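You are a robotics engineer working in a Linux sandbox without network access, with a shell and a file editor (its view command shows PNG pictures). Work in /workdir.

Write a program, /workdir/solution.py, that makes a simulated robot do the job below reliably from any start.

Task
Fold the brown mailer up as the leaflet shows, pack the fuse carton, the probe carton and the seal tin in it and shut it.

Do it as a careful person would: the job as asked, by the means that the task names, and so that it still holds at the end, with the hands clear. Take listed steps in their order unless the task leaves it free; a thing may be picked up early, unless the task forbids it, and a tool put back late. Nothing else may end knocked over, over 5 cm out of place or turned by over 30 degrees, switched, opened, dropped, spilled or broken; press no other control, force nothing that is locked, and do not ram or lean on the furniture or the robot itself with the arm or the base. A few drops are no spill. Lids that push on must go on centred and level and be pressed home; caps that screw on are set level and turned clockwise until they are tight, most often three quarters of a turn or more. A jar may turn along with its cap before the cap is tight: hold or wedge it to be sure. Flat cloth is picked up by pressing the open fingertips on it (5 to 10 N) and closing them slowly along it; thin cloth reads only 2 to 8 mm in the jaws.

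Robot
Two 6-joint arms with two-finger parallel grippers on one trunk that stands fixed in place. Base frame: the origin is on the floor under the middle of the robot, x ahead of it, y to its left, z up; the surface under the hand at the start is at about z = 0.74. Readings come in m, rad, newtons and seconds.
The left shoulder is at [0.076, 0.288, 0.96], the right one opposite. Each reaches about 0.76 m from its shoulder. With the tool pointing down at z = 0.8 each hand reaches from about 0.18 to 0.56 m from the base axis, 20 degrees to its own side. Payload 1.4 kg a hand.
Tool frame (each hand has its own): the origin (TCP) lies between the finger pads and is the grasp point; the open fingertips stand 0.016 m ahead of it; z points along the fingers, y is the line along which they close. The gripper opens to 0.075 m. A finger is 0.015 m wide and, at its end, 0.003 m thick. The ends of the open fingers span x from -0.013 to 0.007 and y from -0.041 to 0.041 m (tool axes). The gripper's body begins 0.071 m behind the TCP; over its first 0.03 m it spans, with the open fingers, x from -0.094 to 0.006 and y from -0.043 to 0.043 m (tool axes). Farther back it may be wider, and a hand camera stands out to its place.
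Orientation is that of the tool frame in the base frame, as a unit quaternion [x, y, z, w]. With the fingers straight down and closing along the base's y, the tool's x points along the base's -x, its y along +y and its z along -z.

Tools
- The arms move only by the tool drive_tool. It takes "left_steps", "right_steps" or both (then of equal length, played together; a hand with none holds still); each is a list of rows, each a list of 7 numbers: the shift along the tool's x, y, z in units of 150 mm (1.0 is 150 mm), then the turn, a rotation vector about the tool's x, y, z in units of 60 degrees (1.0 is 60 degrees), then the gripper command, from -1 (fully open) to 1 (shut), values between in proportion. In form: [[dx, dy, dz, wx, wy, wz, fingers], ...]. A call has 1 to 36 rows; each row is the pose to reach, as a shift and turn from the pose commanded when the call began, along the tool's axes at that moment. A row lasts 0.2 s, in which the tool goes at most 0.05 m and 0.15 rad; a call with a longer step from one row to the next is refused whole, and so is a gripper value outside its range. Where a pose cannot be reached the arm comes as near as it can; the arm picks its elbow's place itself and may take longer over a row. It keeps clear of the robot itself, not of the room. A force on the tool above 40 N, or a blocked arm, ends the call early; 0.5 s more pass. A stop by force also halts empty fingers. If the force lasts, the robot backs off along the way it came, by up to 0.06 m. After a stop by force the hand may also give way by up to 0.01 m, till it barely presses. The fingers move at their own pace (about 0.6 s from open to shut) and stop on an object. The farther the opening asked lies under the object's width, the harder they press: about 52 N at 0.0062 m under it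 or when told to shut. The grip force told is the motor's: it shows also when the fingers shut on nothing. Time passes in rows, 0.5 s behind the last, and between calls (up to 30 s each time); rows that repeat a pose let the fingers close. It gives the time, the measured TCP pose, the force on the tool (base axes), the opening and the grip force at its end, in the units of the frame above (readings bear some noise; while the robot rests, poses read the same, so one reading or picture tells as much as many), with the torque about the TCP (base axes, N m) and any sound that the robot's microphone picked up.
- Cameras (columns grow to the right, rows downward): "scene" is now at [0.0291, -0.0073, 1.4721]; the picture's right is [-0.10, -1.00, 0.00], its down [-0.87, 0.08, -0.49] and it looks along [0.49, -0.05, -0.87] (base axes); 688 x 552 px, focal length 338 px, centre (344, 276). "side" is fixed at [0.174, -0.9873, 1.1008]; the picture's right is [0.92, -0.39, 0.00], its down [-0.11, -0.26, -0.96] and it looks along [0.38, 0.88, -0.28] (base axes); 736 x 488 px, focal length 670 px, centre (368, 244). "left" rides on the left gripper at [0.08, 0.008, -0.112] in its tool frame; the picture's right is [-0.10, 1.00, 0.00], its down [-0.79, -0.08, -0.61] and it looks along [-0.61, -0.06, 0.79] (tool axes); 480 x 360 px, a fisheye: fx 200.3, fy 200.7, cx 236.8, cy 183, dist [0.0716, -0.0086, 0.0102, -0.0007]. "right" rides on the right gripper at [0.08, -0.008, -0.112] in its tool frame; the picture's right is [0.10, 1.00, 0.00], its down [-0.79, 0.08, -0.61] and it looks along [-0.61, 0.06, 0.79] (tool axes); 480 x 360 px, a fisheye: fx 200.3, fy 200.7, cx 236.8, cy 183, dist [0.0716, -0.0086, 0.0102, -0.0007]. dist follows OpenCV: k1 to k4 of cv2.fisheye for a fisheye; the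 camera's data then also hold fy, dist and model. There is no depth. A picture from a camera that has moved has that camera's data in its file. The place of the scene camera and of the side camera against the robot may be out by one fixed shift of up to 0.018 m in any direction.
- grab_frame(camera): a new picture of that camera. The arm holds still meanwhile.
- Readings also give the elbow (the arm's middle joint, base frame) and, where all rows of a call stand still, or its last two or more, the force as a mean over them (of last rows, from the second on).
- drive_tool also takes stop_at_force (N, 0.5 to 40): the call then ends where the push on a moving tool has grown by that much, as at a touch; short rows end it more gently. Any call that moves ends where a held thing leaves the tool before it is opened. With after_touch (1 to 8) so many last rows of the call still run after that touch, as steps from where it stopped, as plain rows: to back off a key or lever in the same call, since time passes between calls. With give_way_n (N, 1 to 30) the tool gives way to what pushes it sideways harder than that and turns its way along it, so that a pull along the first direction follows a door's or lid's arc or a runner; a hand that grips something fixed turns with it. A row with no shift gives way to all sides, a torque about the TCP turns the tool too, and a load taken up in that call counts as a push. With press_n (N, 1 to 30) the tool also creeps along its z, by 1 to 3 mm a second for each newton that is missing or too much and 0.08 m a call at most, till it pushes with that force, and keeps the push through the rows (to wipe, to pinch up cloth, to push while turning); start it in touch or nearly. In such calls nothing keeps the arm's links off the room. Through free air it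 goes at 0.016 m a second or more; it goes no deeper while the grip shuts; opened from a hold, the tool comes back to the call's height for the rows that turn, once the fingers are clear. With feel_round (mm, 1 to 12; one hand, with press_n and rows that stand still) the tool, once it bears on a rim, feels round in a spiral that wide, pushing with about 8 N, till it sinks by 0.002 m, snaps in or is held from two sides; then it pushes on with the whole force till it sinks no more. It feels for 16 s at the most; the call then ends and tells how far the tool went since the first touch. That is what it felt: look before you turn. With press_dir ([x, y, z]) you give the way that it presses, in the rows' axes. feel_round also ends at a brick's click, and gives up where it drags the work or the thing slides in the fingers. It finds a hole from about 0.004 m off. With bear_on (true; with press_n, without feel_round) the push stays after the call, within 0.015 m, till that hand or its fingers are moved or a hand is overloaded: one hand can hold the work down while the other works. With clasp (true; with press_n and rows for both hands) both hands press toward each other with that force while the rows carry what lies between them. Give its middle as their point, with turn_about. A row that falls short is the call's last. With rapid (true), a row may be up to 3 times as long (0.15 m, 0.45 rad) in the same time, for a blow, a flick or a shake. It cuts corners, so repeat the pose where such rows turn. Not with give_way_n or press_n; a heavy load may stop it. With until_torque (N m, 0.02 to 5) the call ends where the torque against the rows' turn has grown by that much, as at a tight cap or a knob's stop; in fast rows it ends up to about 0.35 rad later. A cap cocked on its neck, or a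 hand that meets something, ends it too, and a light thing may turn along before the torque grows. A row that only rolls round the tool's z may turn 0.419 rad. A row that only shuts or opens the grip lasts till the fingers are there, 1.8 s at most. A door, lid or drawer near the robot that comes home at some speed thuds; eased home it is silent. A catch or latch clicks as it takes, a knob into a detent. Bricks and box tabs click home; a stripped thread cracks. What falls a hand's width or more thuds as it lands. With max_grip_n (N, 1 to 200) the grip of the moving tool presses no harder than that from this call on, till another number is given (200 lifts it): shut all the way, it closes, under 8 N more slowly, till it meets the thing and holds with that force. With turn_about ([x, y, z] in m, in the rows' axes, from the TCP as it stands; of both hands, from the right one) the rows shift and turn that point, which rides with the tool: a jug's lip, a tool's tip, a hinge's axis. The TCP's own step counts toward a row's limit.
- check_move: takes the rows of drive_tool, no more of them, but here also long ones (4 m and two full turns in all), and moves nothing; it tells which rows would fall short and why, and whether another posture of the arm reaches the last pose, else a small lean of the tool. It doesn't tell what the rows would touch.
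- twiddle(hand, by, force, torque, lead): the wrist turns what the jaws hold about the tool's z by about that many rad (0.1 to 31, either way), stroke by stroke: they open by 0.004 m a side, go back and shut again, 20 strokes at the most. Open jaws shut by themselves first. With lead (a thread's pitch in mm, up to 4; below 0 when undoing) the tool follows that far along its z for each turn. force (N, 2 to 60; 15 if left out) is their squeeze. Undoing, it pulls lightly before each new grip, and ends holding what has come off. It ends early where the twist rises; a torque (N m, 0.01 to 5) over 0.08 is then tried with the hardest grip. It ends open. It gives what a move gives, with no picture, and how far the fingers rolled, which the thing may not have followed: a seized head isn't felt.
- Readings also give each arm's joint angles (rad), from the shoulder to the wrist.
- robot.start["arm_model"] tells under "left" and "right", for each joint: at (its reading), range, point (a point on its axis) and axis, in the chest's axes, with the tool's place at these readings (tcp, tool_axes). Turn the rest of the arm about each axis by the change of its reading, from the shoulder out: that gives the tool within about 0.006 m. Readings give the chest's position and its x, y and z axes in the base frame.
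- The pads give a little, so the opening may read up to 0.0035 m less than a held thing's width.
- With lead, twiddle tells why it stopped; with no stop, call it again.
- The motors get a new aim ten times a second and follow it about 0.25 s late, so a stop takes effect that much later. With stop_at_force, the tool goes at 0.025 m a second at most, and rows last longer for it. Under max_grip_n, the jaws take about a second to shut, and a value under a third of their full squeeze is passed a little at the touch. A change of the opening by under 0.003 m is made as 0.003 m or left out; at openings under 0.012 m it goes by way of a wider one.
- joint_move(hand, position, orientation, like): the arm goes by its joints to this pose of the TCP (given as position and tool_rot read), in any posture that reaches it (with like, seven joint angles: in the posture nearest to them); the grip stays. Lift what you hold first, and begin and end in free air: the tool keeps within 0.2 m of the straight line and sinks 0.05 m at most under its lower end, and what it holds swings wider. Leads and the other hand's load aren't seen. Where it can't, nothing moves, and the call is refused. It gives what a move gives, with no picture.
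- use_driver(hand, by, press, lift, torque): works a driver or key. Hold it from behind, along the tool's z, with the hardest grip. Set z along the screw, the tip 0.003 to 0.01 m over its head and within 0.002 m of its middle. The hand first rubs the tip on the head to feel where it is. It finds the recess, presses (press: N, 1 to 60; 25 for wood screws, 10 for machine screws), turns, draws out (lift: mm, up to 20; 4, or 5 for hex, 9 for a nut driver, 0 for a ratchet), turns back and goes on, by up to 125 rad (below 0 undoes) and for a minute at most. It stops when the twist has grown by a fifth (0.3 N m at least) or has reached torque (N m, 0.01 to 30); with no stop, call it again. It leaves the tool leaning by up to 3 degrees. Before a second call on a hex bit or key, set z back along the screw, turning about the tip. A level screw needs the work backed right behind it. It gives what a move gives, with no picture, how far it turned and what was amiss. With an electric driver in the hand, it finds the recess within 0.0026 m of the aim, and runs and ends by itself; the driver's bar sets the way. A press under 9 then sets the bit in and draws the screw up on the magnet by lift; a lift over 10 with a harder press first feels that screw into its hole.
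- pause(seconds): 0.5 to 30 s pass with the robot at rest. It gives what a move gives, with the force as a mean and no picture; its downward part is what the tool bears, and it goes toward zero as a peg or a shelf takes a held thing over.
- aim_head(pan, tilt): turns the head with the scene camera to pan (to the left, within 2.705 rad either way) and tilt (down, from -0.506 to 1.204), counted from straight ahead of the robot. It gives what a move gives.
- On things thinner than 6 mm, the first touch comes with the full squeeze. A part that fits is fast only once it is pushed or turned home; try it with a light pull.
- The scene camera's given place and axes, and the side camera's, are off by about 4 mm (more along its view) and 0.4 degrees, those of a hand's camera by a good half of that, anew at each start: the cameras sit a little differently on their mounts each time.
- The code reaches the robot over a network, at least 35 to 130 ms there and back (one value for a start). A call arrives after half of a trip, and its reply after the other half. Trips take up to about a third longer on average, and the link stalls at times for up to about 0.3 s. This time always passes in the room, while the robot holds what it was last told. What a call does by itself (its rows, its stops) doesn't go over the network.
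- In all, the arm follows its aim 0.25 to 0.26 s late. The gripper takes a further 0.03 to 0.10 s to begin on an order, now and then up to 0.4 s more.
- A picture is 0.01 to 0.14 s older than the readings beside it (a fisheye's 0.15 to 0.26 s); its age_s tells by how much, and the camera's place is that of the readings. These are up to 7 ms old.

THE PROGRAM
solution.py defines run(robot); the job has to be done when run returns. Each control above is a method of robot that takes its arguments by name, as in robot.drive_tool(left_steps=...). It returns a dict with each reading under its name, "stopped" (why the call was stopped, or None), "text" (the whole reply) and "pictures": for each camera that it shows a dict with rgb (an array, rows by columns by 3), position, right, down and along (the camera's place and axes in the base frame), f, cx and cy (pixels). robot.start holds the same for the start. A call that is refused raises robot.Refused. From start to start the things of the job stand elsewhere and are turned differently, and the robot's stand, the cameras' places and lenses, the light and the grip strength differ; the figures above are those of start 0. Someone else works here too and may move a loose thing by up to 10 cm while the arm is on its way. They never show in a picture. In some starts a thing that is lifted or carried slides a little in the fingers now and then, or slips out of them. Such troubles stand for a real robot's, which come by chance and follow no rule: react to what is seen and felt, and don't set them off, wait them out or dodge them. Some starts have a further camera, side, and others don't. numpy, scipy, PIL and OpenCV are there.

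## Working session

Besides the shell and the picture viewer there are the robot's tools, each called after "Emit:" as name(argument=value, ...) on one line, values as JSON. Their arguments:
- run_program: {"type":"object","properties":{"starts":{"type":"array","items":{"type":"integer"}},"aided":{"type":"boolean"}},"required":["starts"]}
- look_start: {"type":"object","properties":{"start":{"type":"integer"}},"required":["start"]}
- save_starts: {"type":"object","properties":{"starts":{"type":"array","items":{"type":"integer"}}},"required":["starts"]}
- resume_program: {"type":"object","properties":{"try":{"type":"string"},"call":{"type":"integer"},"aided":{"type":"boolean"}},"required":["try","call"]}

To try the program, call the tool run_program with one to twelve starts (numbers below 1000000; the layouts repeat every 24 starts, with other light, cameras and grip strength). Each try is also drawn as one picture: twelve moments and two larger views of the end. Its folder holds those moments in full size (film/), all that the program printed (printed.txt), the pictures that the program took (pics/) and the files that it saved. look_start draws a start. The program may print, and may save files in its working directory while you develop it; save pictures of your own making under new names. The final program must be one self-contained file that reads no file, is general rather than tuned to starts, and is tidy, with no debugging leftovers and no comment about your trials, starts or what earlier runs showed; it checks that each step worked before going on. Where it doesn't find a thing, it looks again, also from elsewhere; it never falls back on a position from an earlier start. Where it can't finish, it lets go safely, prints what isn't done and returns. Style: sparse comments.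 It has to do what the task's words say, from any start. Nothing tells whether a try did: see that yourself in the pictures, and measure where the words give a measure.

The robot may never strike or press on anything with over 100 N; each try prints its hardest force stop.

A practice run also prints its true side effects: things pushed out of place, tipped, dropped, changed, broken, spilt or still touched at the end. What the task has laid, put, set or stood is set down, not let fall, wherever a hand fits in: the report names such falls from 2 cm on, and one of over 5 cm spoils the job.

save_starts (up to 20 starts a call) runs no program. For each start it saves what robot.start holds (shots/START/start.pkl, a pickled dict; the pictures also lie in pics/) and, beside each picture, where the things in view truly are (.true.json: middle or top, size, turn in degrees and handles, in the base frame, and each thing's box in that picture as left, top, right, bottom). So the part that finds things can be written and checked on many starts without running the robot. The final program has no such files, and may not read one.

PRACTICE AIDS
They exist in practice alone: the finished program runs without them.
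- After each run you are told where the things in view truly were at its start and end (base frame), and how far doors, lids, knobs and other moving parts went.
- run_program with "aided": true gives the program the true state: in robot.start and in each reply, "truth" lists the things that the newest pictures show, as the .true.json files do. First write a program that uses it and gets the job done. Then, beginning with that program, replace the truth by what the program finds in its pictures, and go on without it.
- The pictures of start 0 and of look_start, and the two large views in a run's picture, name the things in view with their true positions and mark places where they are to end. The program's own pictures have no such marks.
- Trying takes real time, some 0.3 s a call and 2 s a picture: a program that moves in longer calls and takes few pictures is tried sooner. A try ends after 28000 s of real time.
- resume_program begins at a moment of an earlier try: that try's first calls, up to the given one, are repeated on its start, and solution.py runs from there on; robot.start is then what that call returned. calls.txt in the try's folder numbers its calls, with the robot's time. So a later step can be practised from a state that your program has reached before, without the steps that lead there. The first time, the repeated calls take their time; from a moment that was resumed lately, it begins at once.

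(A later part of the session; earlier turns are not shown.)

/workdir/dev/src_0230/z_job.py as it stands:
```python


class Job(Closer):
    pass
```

```bash
cd /workdir; wc -l dev/src/*.py; grep ^stand runs/0{48,49,51}_start*/out.txt; for d in runs/051_start*; do echo $d $(grep "^==" $d/out.txt | grep -v checkpoint | tail -1); done; cat dev/stands.json
```

```text
   178 dev/src/a_geom.py
   110 dev/src/b_card.py
   130 dev/src/c_body.py
   207 dev/src/d_vision.py
   181 dev/src/e_find.py
   316 dev/src/e_motion.py
    61 dev/src/f_eyes.py
   261 dev/src/g_bench.py
   275 dev/src/h_fold.py
   111 dev/src/j_close.py
   206 dev/src/k_pack.py
   340 dev/src/z_job.py
  2376 total
runs/048_start0/out.txt:stand [ 665.  -192.5] -95.0 limits [ 188.   748.  -658.9  594. ] doubt [np.float64(2.3), np.float64(2.7)]
runs/048_start10/out.txt:stand [ 650. -200.] -80.0 limits [ 185.   745.  -661.5  640. ] doubt [np.float64(2.7), np.float64(3.0)]
runs/048_start23/out.txt:stand [632.5 -50. ] -108.0 limits [ 185.   745.  -497.1  644. ] doubt [np.float64(3.1), np.float64(2.6)]
runs/048_start7/out.txt:stand [557.5 -95. ] -75.0 limits [ 185.   745.  -548.4  748. ] doubt [np.float64(3.4), np.float64(3.1)]
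runs/049_start0/out.txt:stand [ 665.  -192.5] -95.0 limits [ 188.   748.  -658.9  594. ] doubt [np.float64(2.3), np.float64(2.7)]
runs/049_start11/out.txt:stand [ 597.5 -205. ] -93.0 limits [ 206.   766.  -672.4  632. ] doubt [np.float64(2.5), np.float64(2.6)]
runs/049_start16/out.txt:stand [ 687.5 -142.5] -97.0 limits [ 200.   760.  -607.3  682. ] doubt [np.float64(2.8), np.float64(2.7)]
runs/049_start17/out.txt:stand [690. -30.] -109.0 limits [ 238.   798.  -474.7  742. ] doubt [np.float64(3.4), np.float64(20.7)]
runs/049_start20/out.txt:stand [ 720.  -207.5] -86.0 limits [ 292.   852.  -674.5  590. ] doubt [np.float64(3.4), np.float64(3.1)]
runs/049_start23/out.txt:stand [632.5 -50. ] -108.0 limits [ 185.   745.  -497.1  644. ] doubt [np.float64(3.1), np.float64(2.6)]
runs/049_start8/out.txt:stand [ 545. -215.] -74.0 limits [ 185.   745.  -666.4  640. ] doubt [np.float64(2.7), np.float64(3.1)]
runs/049_start9/out.txt:stand [560.  -22.5] -83.0 limits [ 192.   752.  -487.3  738. ] doubt [np.float64(2.9), np.float64(2.5)]
runs/051_start1/out.txt:stand [ 615.  -242.5] -99.0 limits [ 200.   760.  -705.2  588. ] doubt [np.float64(2.4), np.float64(3.0)]
runs/051_start12/out.txt:stand [ 750.  -237.5] -105.00000000000001 limits [ 236.   796.  -690.9  546. ] doubt [np.float64(2.2), np.float64(3.1)]
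runs/051_start13/out.txt:stand [605.  -97.5] -86.0 limits [ 185.   745.  -564.5  690. ] doubt [np.float64(2.8), np.float64(2.7)]
runs/051_start14/out.txt:stand [ 707.5 -142.5] -97.0 limits [ 232.   792.  -607.3  644. ] doubt [np.float64(2.9), np.float64(2.9)]
runs/051_start15/out.txt:stand [ 632.5 -115. ] -91.0 limits [ 185.   745.  -582.9  694. ] doubt [np.float64(2.9), np.float64(2.6)]
runs/051_start18/out.txt:stand [ 582.5 -120. ] -95.0 limits [ 190.   750.  -586.4  690. ] doubt [np.float64(2.8), np.float64(2.7)]
runs/051_start19/out.txt:stand [ 605. -165.] -84.0 limits [ 185.   745.  -630.7  590. ] doubt [np.float64(2.8), np.float64(2.9)]
runs/051_start2/out.txt:stand [632.5 -97.5] -80.0 limits [ 192.  752. -559.  700.] doubt [np.float64(3.0), np.float64(2.6)]
runs/051_start3/out.txt:stand [ 732.5 -210. ] -100.0 limits [ 246.   806.  -671.5  584. ] doubt [np.float64(2.9), np.float64(2.9)]
runs/051_start4/out.txt:stand [690.  -47.5] -90.0 limits [ 200.   760.  -515.5  698. ] doubt [np.float64(3.1), np.float64(2.9)]
runs/051_start5/out.txt:stand [ 605. -210.] -99.0 limits [ 214.   774.  -672.7  542. ] doubt [np.float64(2.5), np.float64(2.9)]
runs/051_start6/out.txt:stand [ 622.5 -220. ] -87.0 limits [ 194.   754.  -687.4  592. ] doubt [np.float64(2.5), np.float64(2.5)]
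runs/051_start1 == DONE 0 finding the things real 74
runs/051_start12 == DONE 0 finding the things real 78
runs/051_start13 == DONE 0 finding the things real 75
runs/051_start14 == DONE 0 finding the things real 67
runs/051_start15 == DONE 0 finding the things real 71
runs/051_start18 == DONE 0 finding the things real 68
runs/051_start19 == DONE 0 finding the things real 74
runs/051_start2 == DONE 0 finding the things real 72
runs/051_start3 == DONE 0 finding the things real 68
runs/051_start4 == DONE 0 finding the things real 76
runs/051_start5 == DONE 0 finding the things real 65
runs/051_start6 == DONE 0 finding the things real 69
{"0": [665, -192.5, -95, 188, 594], "1": [645, -240, -102, 208, 700], "2": [665, -130, -80, 186, 700], "3": [737, -200, -94, 252, 700], "4": [650, -100, -100, 185, 700], "5": [600, -208, -101, 196, 700], "6": [640, -230, -100, 196, 700], "7": [557.5, -95, -75, 185, 748], "8": [532, -230, -73, 185, 700], "9": [700, -42, -94, 202, 700], "10": [650, -200, -80, 185, 640], "11": [585, -210, -88, 208, 700], "12": [740, -250, -100, 242, 700], "13": [720, -100, -94, 185, 700], "14": [745, -152, -94, 260, 700], "15": [640, -82, -100, 185, 700], "16": [745, -10, -94, 185, 700], "17": [715, -47, -107, 242, 700], "18": [680, -100, -88, 185, 700], "19": [620, -205, -92, 185, 700], "20": [742, -202, -89, 298, 700], "21": [730, -262, -84, 246, 700], "22": [715, -167, -87, 242, 700], "23": [632.5, -50, -108, 185, 644]}
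```

```bash
cd /workdir; cat dev/src/z_job.py dev/src/g_bench.py
```

```text
PIVOT = vec(0, 55, 0)
BLANK = np.vstack([ring for _, ring in RIMS.values()])
WORK_ZONE = block((200, 600), (-365, 330), [BENCH])


class Job(Packer):
    """The job, step by step; each step is checked in pictures and repeated where it fell short."""

    station = None

    def step(self, what, act, check, tries=3):
        left = 3 * tries
        while left > 0:
            try:
                self.keep_station()
                act()
            except Moved:
                left -= 1
                continue
            except Failed as trouble:
                print(f"trying to {what}: {trouble}")
                self.park()
            left -= 3
            self.note(what)
            if check():
                return
        raise Failed(f"could not {what}")

    def shows(self, arm, crease, least, low, high, **more):
        return self.look("scene", arm.name, scan={crease: (low, high)}, **more).angles[crease] >= least

    def survey(self):
        self.park()
        for pan in (0.0, 0.35, -0.35, 0.0):
            self.rig.take(self.robot.aim_head(pan=pan, tilt=1.05))
            pic = self.eyes.picture("scene")
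            self.box = self.box or find_blank([pic])
            self.stand = find_stand(pic) if self.stand is None else self.stand
            if self.box and self.stand is not None:
                break
        else:
            raise Failed("could not find the blank and the leaflet's stand")
        if pan:
            self.rig.take(self.robot.aim_head(pan=0.0, tilt=1.05))
        self.look(shift=20)
        self.calibrate(6)
        self.park()
        self.look()
        pic = self.pics[0]
        self.stand = next(T for T in (find_stand(pic), self.stand) if T is not None)
        near, left = find_bench(pic)
        self.limits = (near, near + 560), (apply(self.stand, BOARD[0] * EX)[1] - 40, left)
        self.standing = stand_balls(self.stand)
        for item in self.items:
            self.seek(item)

    def clearance(self, T):
        rim = apply(T, BLANK)
        return min(apart(balls(rim, 0), self.standing[self.standing[:, 2] < BENCH + 10]), rim[:, 0].min() - 85)

    def hub(self):
        """Where the flat blank can be turned right round."""
        low = self.standing[self.standing[:, 2] < BENCH + 10]
        places = [vec(max(375, self.limits[0][0] + 100), y, BENCH) for y in range(0, 160, 10)]
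        return max(places, key=lambda place: min(apart(balls([place], 275), low), 15))

    def clear_bench(self):
        """Sets the items aside that lie where the blank will pass or the hands will work."""
        disc = [self.hub() + 295 * rot(EZ, a) @ EX for a in range(0, 360, 15)]
        zone = ConvexHull(np.vstack([WORK_ZONE, disc, apply(self.box.T, BLANK)])[:, :2]).equations

        def clear(item):
            return (item.corners()[:, :2] @ zone[:, :2].T + zone[:, 2]).max(1).min() > 0

        def seen_clear(item):
            self.park()
            self.seek(item)
            return clear(item)

        for item in sorted(self.items, key=lambda item: item.T[0, 3]):
            if not clear(item):
                self.step(f"set the {item.name} aside", lambda: self.set_aside(self.known(item), zone), partial(seen_clear, item), 5)

    def known(self, item):
        if item.T is None:
            self.seek(item)
        return item

    def slide_toward(self, goal):
        """One leg of the way on which the mailer, still mostly flat, is slid to a pose."""
        start, (left, right) = self.box.T, self.rig.arms.values()
        turn, flat = wrap(yaw_of(goal) - yaw_of(start)), self.box.angles["back"] < 20
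        way = (self.hub() if flat and abs(turn) > 30 else apply(goal, PIVOT)) - apply(start, PIVOT)
        way *= min(1, 200 / (np.linalg.norm(way) + 1))
        legs = [(share, np.clip(turn, -most, most), [left, right]) for share, most in ((1, 65), (1, 45), (1, 25), (0.5, 25), (1, 0))]
        for share, angle, arms in legs + [(share, 0, [arm]) for share in (1, 0.5) for arm in (left, right)]:
            R = rot(EZ, yaw_of(start) + angle)
            poses = swing(start, pose(apply(start, PIVOT) + share * way - R @ PIVOT, R), PIVOT, angle)
            if flat and min(map(self.clearance, poses)) < min(5, self.clearance(start) - 2):
                continue
            if self.slide(poses, arms):
                return
        raise Failed("no place on the card suits the fingers")

    def bring(self, goal, near=14.0):
        """Moves the mailer to a pose by the means that suit its state."""
        def there():
            shift, turn = gap(self.box.T, goal)
            return shift < near and turn < near / 3.5

        def leg():
            if self.box.angles["outer-"] > 80:
                self.hold_wall(self.rig.left, 0, goal)
            else:
                self.slide_toward(goal)

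        def seen_there():
            self.park()
            self.look(shift=20)
            return there()

        self.station = None
        if not there():
            self.step("move the mailer", leg, seen_there, 10)
        self.station = goal

    def keep_station(self):
        if self.station is not None and self.box.angles["lid"] < 30:
            shift, turn = gap(self.box.T, self.station)
            if shift > 35 or turn > 12:
                self.park()
                self.bring(self.station)

    def raise_back(self):
        """With the lid to the right: starts the front wall and the tuck flap, and folds the back wall up."""
        left, right = self.rig.arms.values()

        def start_front():
            self.hold(right, -25, -15, self.axes(-1, (-80, 50, 180)), 16)
            self.pry(left, "front", (-25, -129.3), {"front": 52}, 10, self.axes(-1, (90, 9, 180), (90, -5, 180)))

        def start_tuck():
            self.hold(left, 0, 195, self.axes(-1, (110, 55, 200)), 14)
            self.pry(right, "tuck", (0, TUCK_END), {"tuck": 46}, 10, self.axes(-1, (-90, 9, 180), (-90, -5, 180)))

        def lift_back():
            self.hold(left, 0, 20, self.axes(-1, (80, 50, 180)), 14)
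            angles = np.linspace(self.box.angles["back"], 85, 12)
            way = self.get_under(right, "back", "tuck", (0, TUCK_END - 18), angles, self.axes(-1, (-90, 50, 180)), {"lid": 7})
            self.fold_along(right, way, angles, "back", 0)

        def crease_back():
            self.hold(left, 0, -48, self.axes(-1, (73, 65, 173)), 16, self.box.but({"back": LIMIT, "front": 0}))
            keys = self.axes(-1, (-87, 73, -170), (-90, 45, 180), (-49, 26, -173))
            self.crease(right, "back", "lid", (0, 200), keys, 20, bent={"lid": self.box.angles["lid"] + 5})
            self.withdraw(left, self.box.dir(0, -25, 25))
            self.park(left)

        flaps = {"lid": 4, "tuck": 4}
        self.step("start the front wall", start_front, partial(self.shows, left, "front", 8, 0, 40), 4)
        self.step("start the tuck flap", start_tuck, partial(self.shows, right, "tuck", 9, 0, 30), 4)
        self.step("lift the back wall", lift_back, partial(self.shows, right, "back", 20, 0, 60, loose=flaps))
        self.step("fold the back wall", crease_back, partial(self.shows, right, "back", 68, 20, 100, loose=flaps))

    def turn_to_front(self):
        goal = flat_pose(440, 0, -90)

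        def turned():
            self.park()
            return gap(self.look(shift=20, loose={"back": 4, "lid": 3, "front": 3}).T, goal)[1] < 25

        self.station = None
        self.step("turn the mailer", lambda: self.lead_by_tuck(self.rig.right, pose(-16 * EX) @ goal), turned, 2)
        self.bring(goal, 22.0)

    def raise_front(self):
        left, right = self.rig.arms.values()

        def crease_front():
            self.hold(left, 21, 25, self.axes(1, (10, 47, 180)), 14, self.box.but({"front": 138}))
            angles = np.linspace(self.box.angles["front"], 138, 12)
            keys = self.axes(1, (100, 45, 0), (134, 50, -7), (164, 57, -14))
            self.fold_along(right, self.get_under(right, "front", "front", (59, -116), angles, keys), angles, "front", 20)

        self.step("fold the front wall", crease_front, partial(self.shows, right, "front", 55, 0, 100, loose={"back": 4}))

    def fold_ears(self, arm):
        m = -arm.side

        def fold(wall, ear):
            self.hold(self.rig.other(arm), -m * 15, 0, self.axes(m, (2, 40, 181)), 12)
            if wall == "front":
                y, end, keys = -84, 128, self.axes(m, (170, 60, -56), (158, 57, -76), (169, 40, -90))
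            else:
                y, end, keys = 84, LIMIT, self.axes(m, (167, 59, -87), (131, 38, -102), (108, 29, -113))
            self.crease(arm, ear, ear, (m * 140, y), keys, 5, end, {wall: self.box.angles[wall] + 2}, 0.7)

        for wall in ("front", "back"):
            ear = wall + "_ear" + SIDE[m]
            self.step(f"fold the {arm.name} {wall} ear", partial(fold, wall, ear),
                      partial(self.shows, arm, ear, 65, 0, 100, loose={"front": 3, "back": 3}))

    def roll_side(self, arm):
        m, other = -arm.side, self.rig.other(arm)
        outer, top, inner = list(rolled(m))[:3]
        clicks = self.rig.clicks

        def hold_floor():
            self.hold(other, -m * 15, 0, self.axes(m, (12, 37, 175)), 15, self.box, self.box.but({outer: 100, inner: 80}))

        def start():
            hold_floor()
            self.pry(arm, inner, (m * EDGE_X, 0), {inner: 46}, 9, self.axes(m, (110, 25, -90), (90, 30, -90)))

        def lift():
            hold_floor()
            angles = np.linspace(self.box.angles[outer], 88, 10)
            keys = self.axes(m, (168, 53, -94), (161, 50, -96), (134, 41, -109))
            self.fold_along(arm, self.get_under(arm, outer, inner, (m * 222, 0), angles, keys, {inner: 28, top: 8}), angles, outer, 3)

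        def roll():
            self.free(other)
            if self.box.angles["outer" + SIDE[-m]] > 80:
                self.hold_wall(other, -m)
            else:
                self.hold_ears(other, -m, (0, 62, 180))
            if self.box.angles[top] < 20:
                self.break_top(arm, m)
                self.look("scene", arm.name, loose={outer: 5, top: 1, inner: 8})
            if self.box.angles[outer] > 80:
                above = self.astride(arm, m, 36.0)
                self.approach(arm, above, 55 * EZ - 30 * above.T[:3, 2])
            elif not self.roll_in(arm, m):
                raise Failed("the wall stuck")
            self.seat(arm, m)

        def locked():
            self.park()
            if self.rig.clicks >= clicks + 2:
                self.box = self.box.but(rolled(m) | {"front": 88, "back": 88})
                return self.look()
            if self.box.angles[top] > 20:
                self.box = self.box.but({top: 54, inner: 0.6 * max(self.box.angles[inner], 35)})
            hooked = [{outer: 88, top: 75, inner: 95}] * (self.box.angles[top] > 20)
            self.look(guesses=hooked + [{outer: a} for a in range(25, 76, 5)], loose={outer: 6, "front": 6, "back": 6})
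            return False

        self.step(f"start the {arm.name} side", start, partial(self.shows, arm, inner, 8, 0, 40, loose={outer: 3}), 4)
        self.step(f"lift the {arm.name} side", lift, partial(self.shows, arm, outer, 30, 0, 70, loose={inner: 5}))
        self.step(f"roll the {arm.name} side in", roll, locked)

    def fill(self):
        def seen_packed(item):
            self.park()
            self.look()
            self.seek(item)
            return item.packed

        self.bring(flat_pose(390, 0, -90))
        for item, places in zip(self.items, ((-38, -46), (13, -1), (55, 43))):
            self.seek(item)
            self.step(f"pack the {item.name}", lambda: self.pack(self.known(item), *places), partial(seen_packed, item), 5)

    def shut(self):
        left, right = self.rig.arms.values()

        def fold_wing(arm):
            m = -arm.side
            self.hold_wall(self.rig.other(arm), 0)
            self.look("scene", self.rig.other(arm).name)
            self.fold_wing(arm, m, self.axes(m, (175, 59, -105), (166, 65, -84), (132, 75, -78)))

        def square(wing):
            self.park()
            return self.look(scan={wing: (0, 120)}, loose={"lid": 6, "tuck": 4, wing: 6}).angles[wing] >= 90

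        def tuck_in():
            self.park(right)
            if self.box.angles["lid"] < 33:
                self.lower_lid(left, self.axes(-1, (180, 45, -90)), 76)
                self.look("scene", "left", scan={"lid": (0, 60)}, loose={"tuck": 8})
            self.back_up(left, self.axes(1, (-15, 52, 180)))
            self.tuck_in(right)

        def tucked():
            self.withdraw(left)
            self.park(left)
            guesses = [{"lid": a, "tuck": b} for a, b in ((20, 60), (32, 60), (42, 60), (50, 68), (60, 105), (70, 102), (80, 96))]
            return self.look("scene", "right", guesses=guesses, loose={"lid": 8, "tuck": 8}).angles["tuck"] > 85

        def closed():
            self.park()
            self.look()
            self.travel(left, aim_at(self.box.at(-200, -20, 160), *self.axes(1, (10, 40, 190)), OPEN))
            angle = self.look("scene", "left", scan={"lid": (30, 92)}).angles["lid"]
            self.park()
            return angle > 84

        for arm in (right, left):
            self.step(f"fold the {arm.name} wing", partial(fold_wing, arm), partial(square, "wing" + SIDE[-arm.side]))
        self.step("fold the tuck flap", lambda: self.fold_tuck(left, self.axes(-1, (180, 45, -90))),
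                  partial(self.shows, left, "tuck", 48, 10, 80, loose={"lid": 8}))
        self.step("tuck the flap in", tuck_in, tucked, 4)
        self.step("press the lid shut", lambda: self.press_shut(right, self.axes(1, (140, 35, -40)), 10), closed)

    def stages(self):
        left, right = self.rig.arms.values()
        return [
            ("finding the things", self.survey),
            ("making room", self.clear_bench),
            ("placing the blank", lambda: self.bring(flat_pose(385, 37, 180))),
            ("calibrating", lambda: self.calibrate(3)),
            ("the back wall", self.raise_back),
            ("turning the mailer", self.turn_to_front),
            ("the front wall", self.raise_front),
            ("the right ears", lambda: self.fold_ears(right)),
            ("the left ears", lambda: self.fold_ears(left)),
            ("the right side", lambda: self.roll_side(right)),
            ("the left side", lambda: self.roll_side(left)),
            ("packing", self.fill),
            ("shutting the lid", self.shut),
        ]


def run(robot):
    job = Job(robot)
    stages = job.stages()
    try:
        while stages:
            stages[0][1]()
            stages.pop(0)
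        print("The mailer is folded, packed and shut.")
    except (Failed, robot.Refused) as trouble:
        print(f"Stopped: {trouble}. Not done: {', '.join(name for name, _ in stages)}.")
        try:
            job.park()
        except (Failed, robot.Refused):
            print("The hands could not be taken back.")


def pointing(heading, tilt, camera):
    """Tool axes: fingers leaning from straight down toward heading by tilt, camera toward the given side."""
    return axes(unit(heading) * sind(tilt) - EZ * cosd(tilt), camera)


def fingertip(place, R, toward, width=0.0, force=(0, 0, 0)):
    """The aim that touches a place with the corner of the fingertips that leads toward a direction."""
    local = R.T @ toward
    point = vec(-2.5 + 8.5 * np.tanh(6 * local[0]), (width / 2 + 3) * np.tanh(6 * local[1]), 16)
    return aim_at(place, R, width, point, force)


def between(keys, count):
    spots = np.linspace(0, len(keys) - 1, count)
    legs = np.minimum(spots.astype(int), max(len(keys) - 2, 0))
    keys = [pose(R=R) for R in list(keys) + [keys[-1]]]
    return [blend(keys[i], keys[i + 1], t - i)[:3, :3] for i, t in zip(legs, spots)]


def swing(start, goal, pivot=(0, 0, 0), turn=None):
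    """Poses on the bench from start to goal along which the pivot goes straight."""
    turn = wrap(yaw_of(goal) - yaw_of(start)) if turn is None else turn
    a, b = apply(start, pivot), apply(goal, pivot)
    turns = [rot(EZ, yaw_of(start) + t * turn) for t in np.linspace(0, 1, 13)]
    return [pose(place - R @ vec(*pivot), R) for place, R in zip(np.linspace(a, b, 13), turns)]


class Bench:
    """The robot at its bench, with what it knows of the things there."""

    def __init__(self, robot):
        self.robot = robot
        self.rig = Rig(robot)
        self.eyes = Eyes(self.rig)
        self.box, self.items = None, make_items()
        self.stand, self.limits = None, None
        self.standing = balls(block(range(560, 700, 40), range(-700, 0, 40), range(760, 1000, 40)), 30.0)
        self.rng = np.random.default_rng(0)

    @property
    def fixtures(self):
        return np.vstack([self.standing] + [item.balls() for item in self.items if item.T is not None and not item.packed])

    def obstacles(self):
        return self.fixtures if self.box is None else np.vstack([self.fixtures, card_balls(self.box)])

    def around(self, arm, *boxes, touched=()):
        """All that stands up from the bench and is in an arm's way."""
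        partner = self.rig.other(arm).shape().balls() + (0, 0, 0, 14)
        return np.vstack([self.fixtures, partner] + [card_balls(box, touched, False) for box in boxes or [self.box]])

    def move(self, arm, *way, speed=60.0, **options):
        return self.rig.move({arm: way}, speed, **options)

    def travel(self, arm, goal, margin=15.0):
        self.rig.travel(arm, goal, self.obstacles(), margin)

    def approach(self, arm, aim, back):
        """Brings a hand to just before its aim, making sure on the way that the mailer has stayed put."""
        back = next((share * back for share in (1, 0.7, 0.4) if arm.reaches(aim.shifted(share * back))), 0.2 * back)
        self.free(arm)
        self.travel(arm, aim.but(force=(0, 0, 0)).shifted(back))
        if not self.rig.other(arm).engaged:
            self.confirm(arm)
        arm.engaged = True
        self.move(arm, aim.but(force=(0, 0, 0)).shifted(3 * unit(back)), speed=50)

    def confirm(self, arm, allowed=4.0):
        shift, turn = gap(self.box.T, self.look("scene", arm.name).T)
        if max(shift, 1.6 * turn) > allowed:
            raise Moved("the mailer has moved")

    def withdraw(self, arm, by=None):
        aim = arm.aim.but(force=(0, 0, 0))
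        by = -35 * aim.T[:3, 2] if by is None else by
        way = [end for end in (aim.shifted(t * by) for t in (0.3, 0.65, 1)) if arm.reaches(end)]
        self.move(arm, aim, *way, speed=80, max_grip_n=200)
        arm.engaged = False

    def free(self, arm):
        """Takes a hand off whatever it presses on or holds."""
        if not arm.engaged:
            return
        here = Aim(arm.T, arm.aim.width, point=arm.aim.point)
        if arm.width > here.width + 1.5:
            self.move(arm, here, here.shifted(3 * EZ).but(width=min(arm.width + 26, OPEN)), still=3)
        else:
            self.move(arm, here, speed=80, still=0)
        self.withdraw(arm, (85 if arm.aim.width > here.width else 45) * unit(EZ - here.T[:3, 2]))

    def park(self, *arms):
        arms = arms or sorted(self.rig.arms.values(), key=lambda arm: -arm.T[2, 3])
        for arm in arms:
            self.free(arm)
        for arm in arms:
            aside = Aim(pose((230, arm.side * 520, 1000), axes(-EZ, vec(-1, -arm.side * 0.7, 0))), arm.aim.width)
            if gap(arm.T, aside.T)[0] > 20:
                self.travel(arm, aside)

    def room(self, arm, aim, things):
        """How far an aim keeps from joint limits (a degree counts as 3 mm), furniture and things."""
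        q = arm.chain.ik(aim.T)
        if q is None or arm.chain.slack(q) < 0 or apply(aim.T, TIP)[2] < BENCH - 2:
            return -100.0
        shape = Shape(arm.chain, q, aim.width)
        return min(3 * arm.chain.slack(q), shape.from_furniture(tips=False), shape.from_balls(things))

    def stroke(self, arm, stations, keys, want=13.0, freedom=(1, 1, 1)):
        """Aims through the stations, each a way to place the hand and the things around it then.

        The hand turns through the key axes, which are bent as far as it takes to get room."""
        def aims(bends):
            turned = [R @ expm(np.radians(b)) for R, b in zip(keys, bends)]
            return [place(R) for (place, _), R in zip(stations, between(turned, len(stations)))]

        def score(bends, bar):
            cost, least = 0.12 * np.linalg.norm(bends), want
            for aim, (_, things) in zip(aims(bends), stations):
                least = min(least, self.room(arm, aim, things))
                if least - cost <= bar:
                    break
            return least - cost, least

        rng, bends = np.random.default_rng(1), np.zeros((len(keys), 3))
        best, least = score(bends, -np.inf)
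        for size in np.geomspace(20, 3, 200):
            if least >= want:
                break
            trial = bends + size * vec(*freedom) * rng.standard_normal(bends.shape) * (rng.random((len(keys), 1)) < 0.7)
            result = score(trial, best)
            if result[0] > best:
                (best, least), bends = result, trial
        self.last_room = least, np.linalg.norm(bends)
        if least < -10:
            raise Failed(f"the {arm.name} hand has no room")
        return aims(bends)

    def teaching_view(self, arm):
        """The hand's pose above the blank whose picture tells most about the arm."""
        k = 12 * HANDS.index(arm.name)
        cov = self.eyes.cov[k:k + 12, k:k + 12]
        things = np.vstack([self.obstacles(), self.rig.other(arm).shape().balls() + (0, 0, 0, 30)])
        rim = np.vstack([apply(F, RIMS[name][1]) for name, F in self.box.frames().items()])
        best = (0, None)
        for _ in range(400):
            place = self.box.at(0, 50, 0) + self.rng.uniform((-150, -200, 70), (120, 200, 170))
            R = pointing(rot(EZ, self.rng.uniform(0, 360)) @ EX, self.rng.uniform(0, 60), self.rng.standard_normal(3))
            aim = Aim(pose(place, R), OPEN)
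            sight = apply(inv(aim.T @ arm.mount), rim)
            shown = np.mean((np.abs(sight[:, 0]) < 1.4 * sight[:, 2]) & (np.abs(sight[:, 1] + 0.3 * sight[:, 2]) < 0.8 * sight[:, 2]))
            if shown < 0.55 or arm.side * place[1] < -60 or self.room(arm, aim, things) < 40:
                continue
            q = arm.chain.ik(aim.T)
            camera = aim.T[:3, :3] @ arm.mount[:3, :3]
            A = np.hstack([arm.chain.jacobian(q, arm.mount[:3, 3])[1], block_diag(camera, camera)])
            A /= vec(1.5, 1.5, 1.5, 0.005, 0.005, 0.005)[:, None]
            gain = np.linalg.slogdet(np.eye(6) + A @ cov @ A.T)[1] * (0.5 + shown)
            best = max(best, (gain, aim), key=lambda pair: pair[0])
        return best[1]

    def calibrate(self, rounds=6):
        for _ in range(rounds):
            names = ["scene"]
            for arm in self.rig.arms.values():
                view = self.teaching_view(arm)
                if view is not None:
                    self.travel(arm, view, 30)
                    names.append(arm.name)
            fitted = self.eyes.learn([self.eyes.picture(name) for name in names], self.box)
            self.box = fitted or self.look()

    def look(self, *names, shift=8.0, loose=None, scan=None, guesses=()):
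        """Updates the mailer from new pictures; scan gives ranges for creases, guesses whole sets of angles."""
        self.pics = pics = [self.eyes.picture(name) for name in names or ["scene"]]
        scan = scan or {}
        loose = {k: 1.5 for k in ("front", "back", "lid", "tuck") if self.box.angles[k] > 5} | dict.fromkeys(scan, 4) | (loose or {})

        def fitted(box, slid, reach):
            for pic in pics:
                self.eyes.place(pic)
            return fit_mailer(pics, box, slid, loose, reach=reach)

        def scanned(box):
            box = min([box] + [box.but(angles) for angles in guesses], key=partial(mismatch, pics))
            for crease, (low, high) in scan.items():
                options = sorted(np.arange(low, high + 1, 3.0), key=lambda a: abs(a - box.angles[crease]))
                box = min((box.but({crease: a}) for a in options), key=partial(mismatch, pics))
            return box

        def tried(box, slid, reach):
            box = fitted(scanned(fitted(box, slid, reach)), shift, (7, 5, 3, 3, 2))
            box.mismatch = mismatch(pics, box)
            return box

        found = [tried(scanned(self.box), shift, (10, 7, 5))]
        if found[0].match < 0.9:
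            found += [tried(box, 25, (28, 20, 14, 10, 7, 5)) for box in (self.box, found[0])]
        if max(box.match for box in found) < 0.8:
            found.append(tried(relocate(pics[0], self.box), 25, (14, 10, 7, 5)))
        self.box = min(found, key=lambda box: box.mismatch)
        return self.box

    def dragging(self, arm, places, lean, camera):
        """Aims for a fingertip that goes through places, pointing away from its arm's foot."""
        outward = [unit((place - arm.chain.points[0]) * (1, 1, 0)) for place in places]
        return [fingertip(place, pointing(out, lean, rot(EZ, camera) @ -out), -EZ) for place, out in zip(places, outward)]

    def slide(self, poses, arms):
        """Takes the mailer through poses under pressed fingertips, if there are places on it that suit them."""
        boxes = [self.box.but(T=T) for T in poses]
        samples = [boxes[i] for i in np.linspace(0, len(boxes) - 1, 4).round().astype(int)]
        standing = [np.vstack([self.fixtures, card_balls(box, lying=False)]) for box in samples]
        spots = [p for name, p in PRESS_SPOTS if all(abs(self.box.angles[k]) < 3 for k in lineage(name))
                 and min(box.at(*p)[0] for box in samples) > self.limits[0][0] + 25]

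        def grips(arm):
            found = []
            for i in self.rng.permutation(len(spots))[:60]:
                for lean, camera in self.rng.permutation([(a, b) for a in (20, 35, 50) for b in (-80, 0, 80)]):
                    aims = self.dragging(arm, [box.at(*spots[i]) for box in samples], lean, camera)
                    if all(self.room(arm, aim, things) > 20 for aim, things in zip(aims, standing)):
                        found.append((spots[i], lean, camera, aims))
                        break
            return found

        def merit(choice):
            spread = np.linalg.norm(choice[0][0] - choice[-1][0])
            return min(spread, 220) - 0.4 * sum(np.linalg.norm(grip[0]) for grip in choice)

        def roomy(choice):
            shapes = [[Shape(arm.chain, arm.chain.ik(aim.T), 0) for aim in grip[3]] for arm, grip in zip(arms, choice)]
            return all(a.from_balls(b.balls(1)) > 35 for a, b in zip(*shapes))

        choices = sorted(product(*map(grips, arms)), key=merit, reverse=True)
        choice = next((c for c in choices[:400] if len(c) == 1 or roomy(c)), None)
        if choice is None:
            return False
        ways = {}
        self.park(*[arm for arm in self.rig.arms.values() if arm not in arms[:1]])
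        for arm, (spot, lean, camera, _) in zip(arms, choice):
            places = np.array([box.at(*spot) for box in boxes])
            aims = self.dragging(arm, places, lean, camera)
            pull = np.gradient(places, axis=0)
            pull /= np.linalg.norm(pull, axis=1, keepdims=True) + 1
            ways[arm] = [aim.but(force=8 * (0.45 * way - EZ)) for aim, way in zip(aims, pull)]
            self.approach(arm, aims[0], 30 * EZ)
        self.rig.move({arm: [way[0].but(force=-8 * EZ)] for arm, way in ways.items()}, speed=30)
        self.rig.move(ways, speed=70)
        for arm in arms:
            self.note("slid", arm)
        self.rig.move({arm: [arm.aim.shifted((arm.aim.spot() - arm.spot()) * (1, 1, 0))] for arm in arms}, speed=40)
        for arm in arms:
            self.note("slid on", arm)
        self.box = boxes[-1]
        ends = {arm: arm.aim.shifted((arm.spot() - arm.aim.spot()) * (1, 1, 0)).but(force=(0, 0, 0)) for arm in arms}
        self.rig.move({arm: [end, end.shifted(40 * EZ)] for arm, end in ends.items()}, speed=80)
        for arm in arms:
            arm.engaged = False
        return True
```

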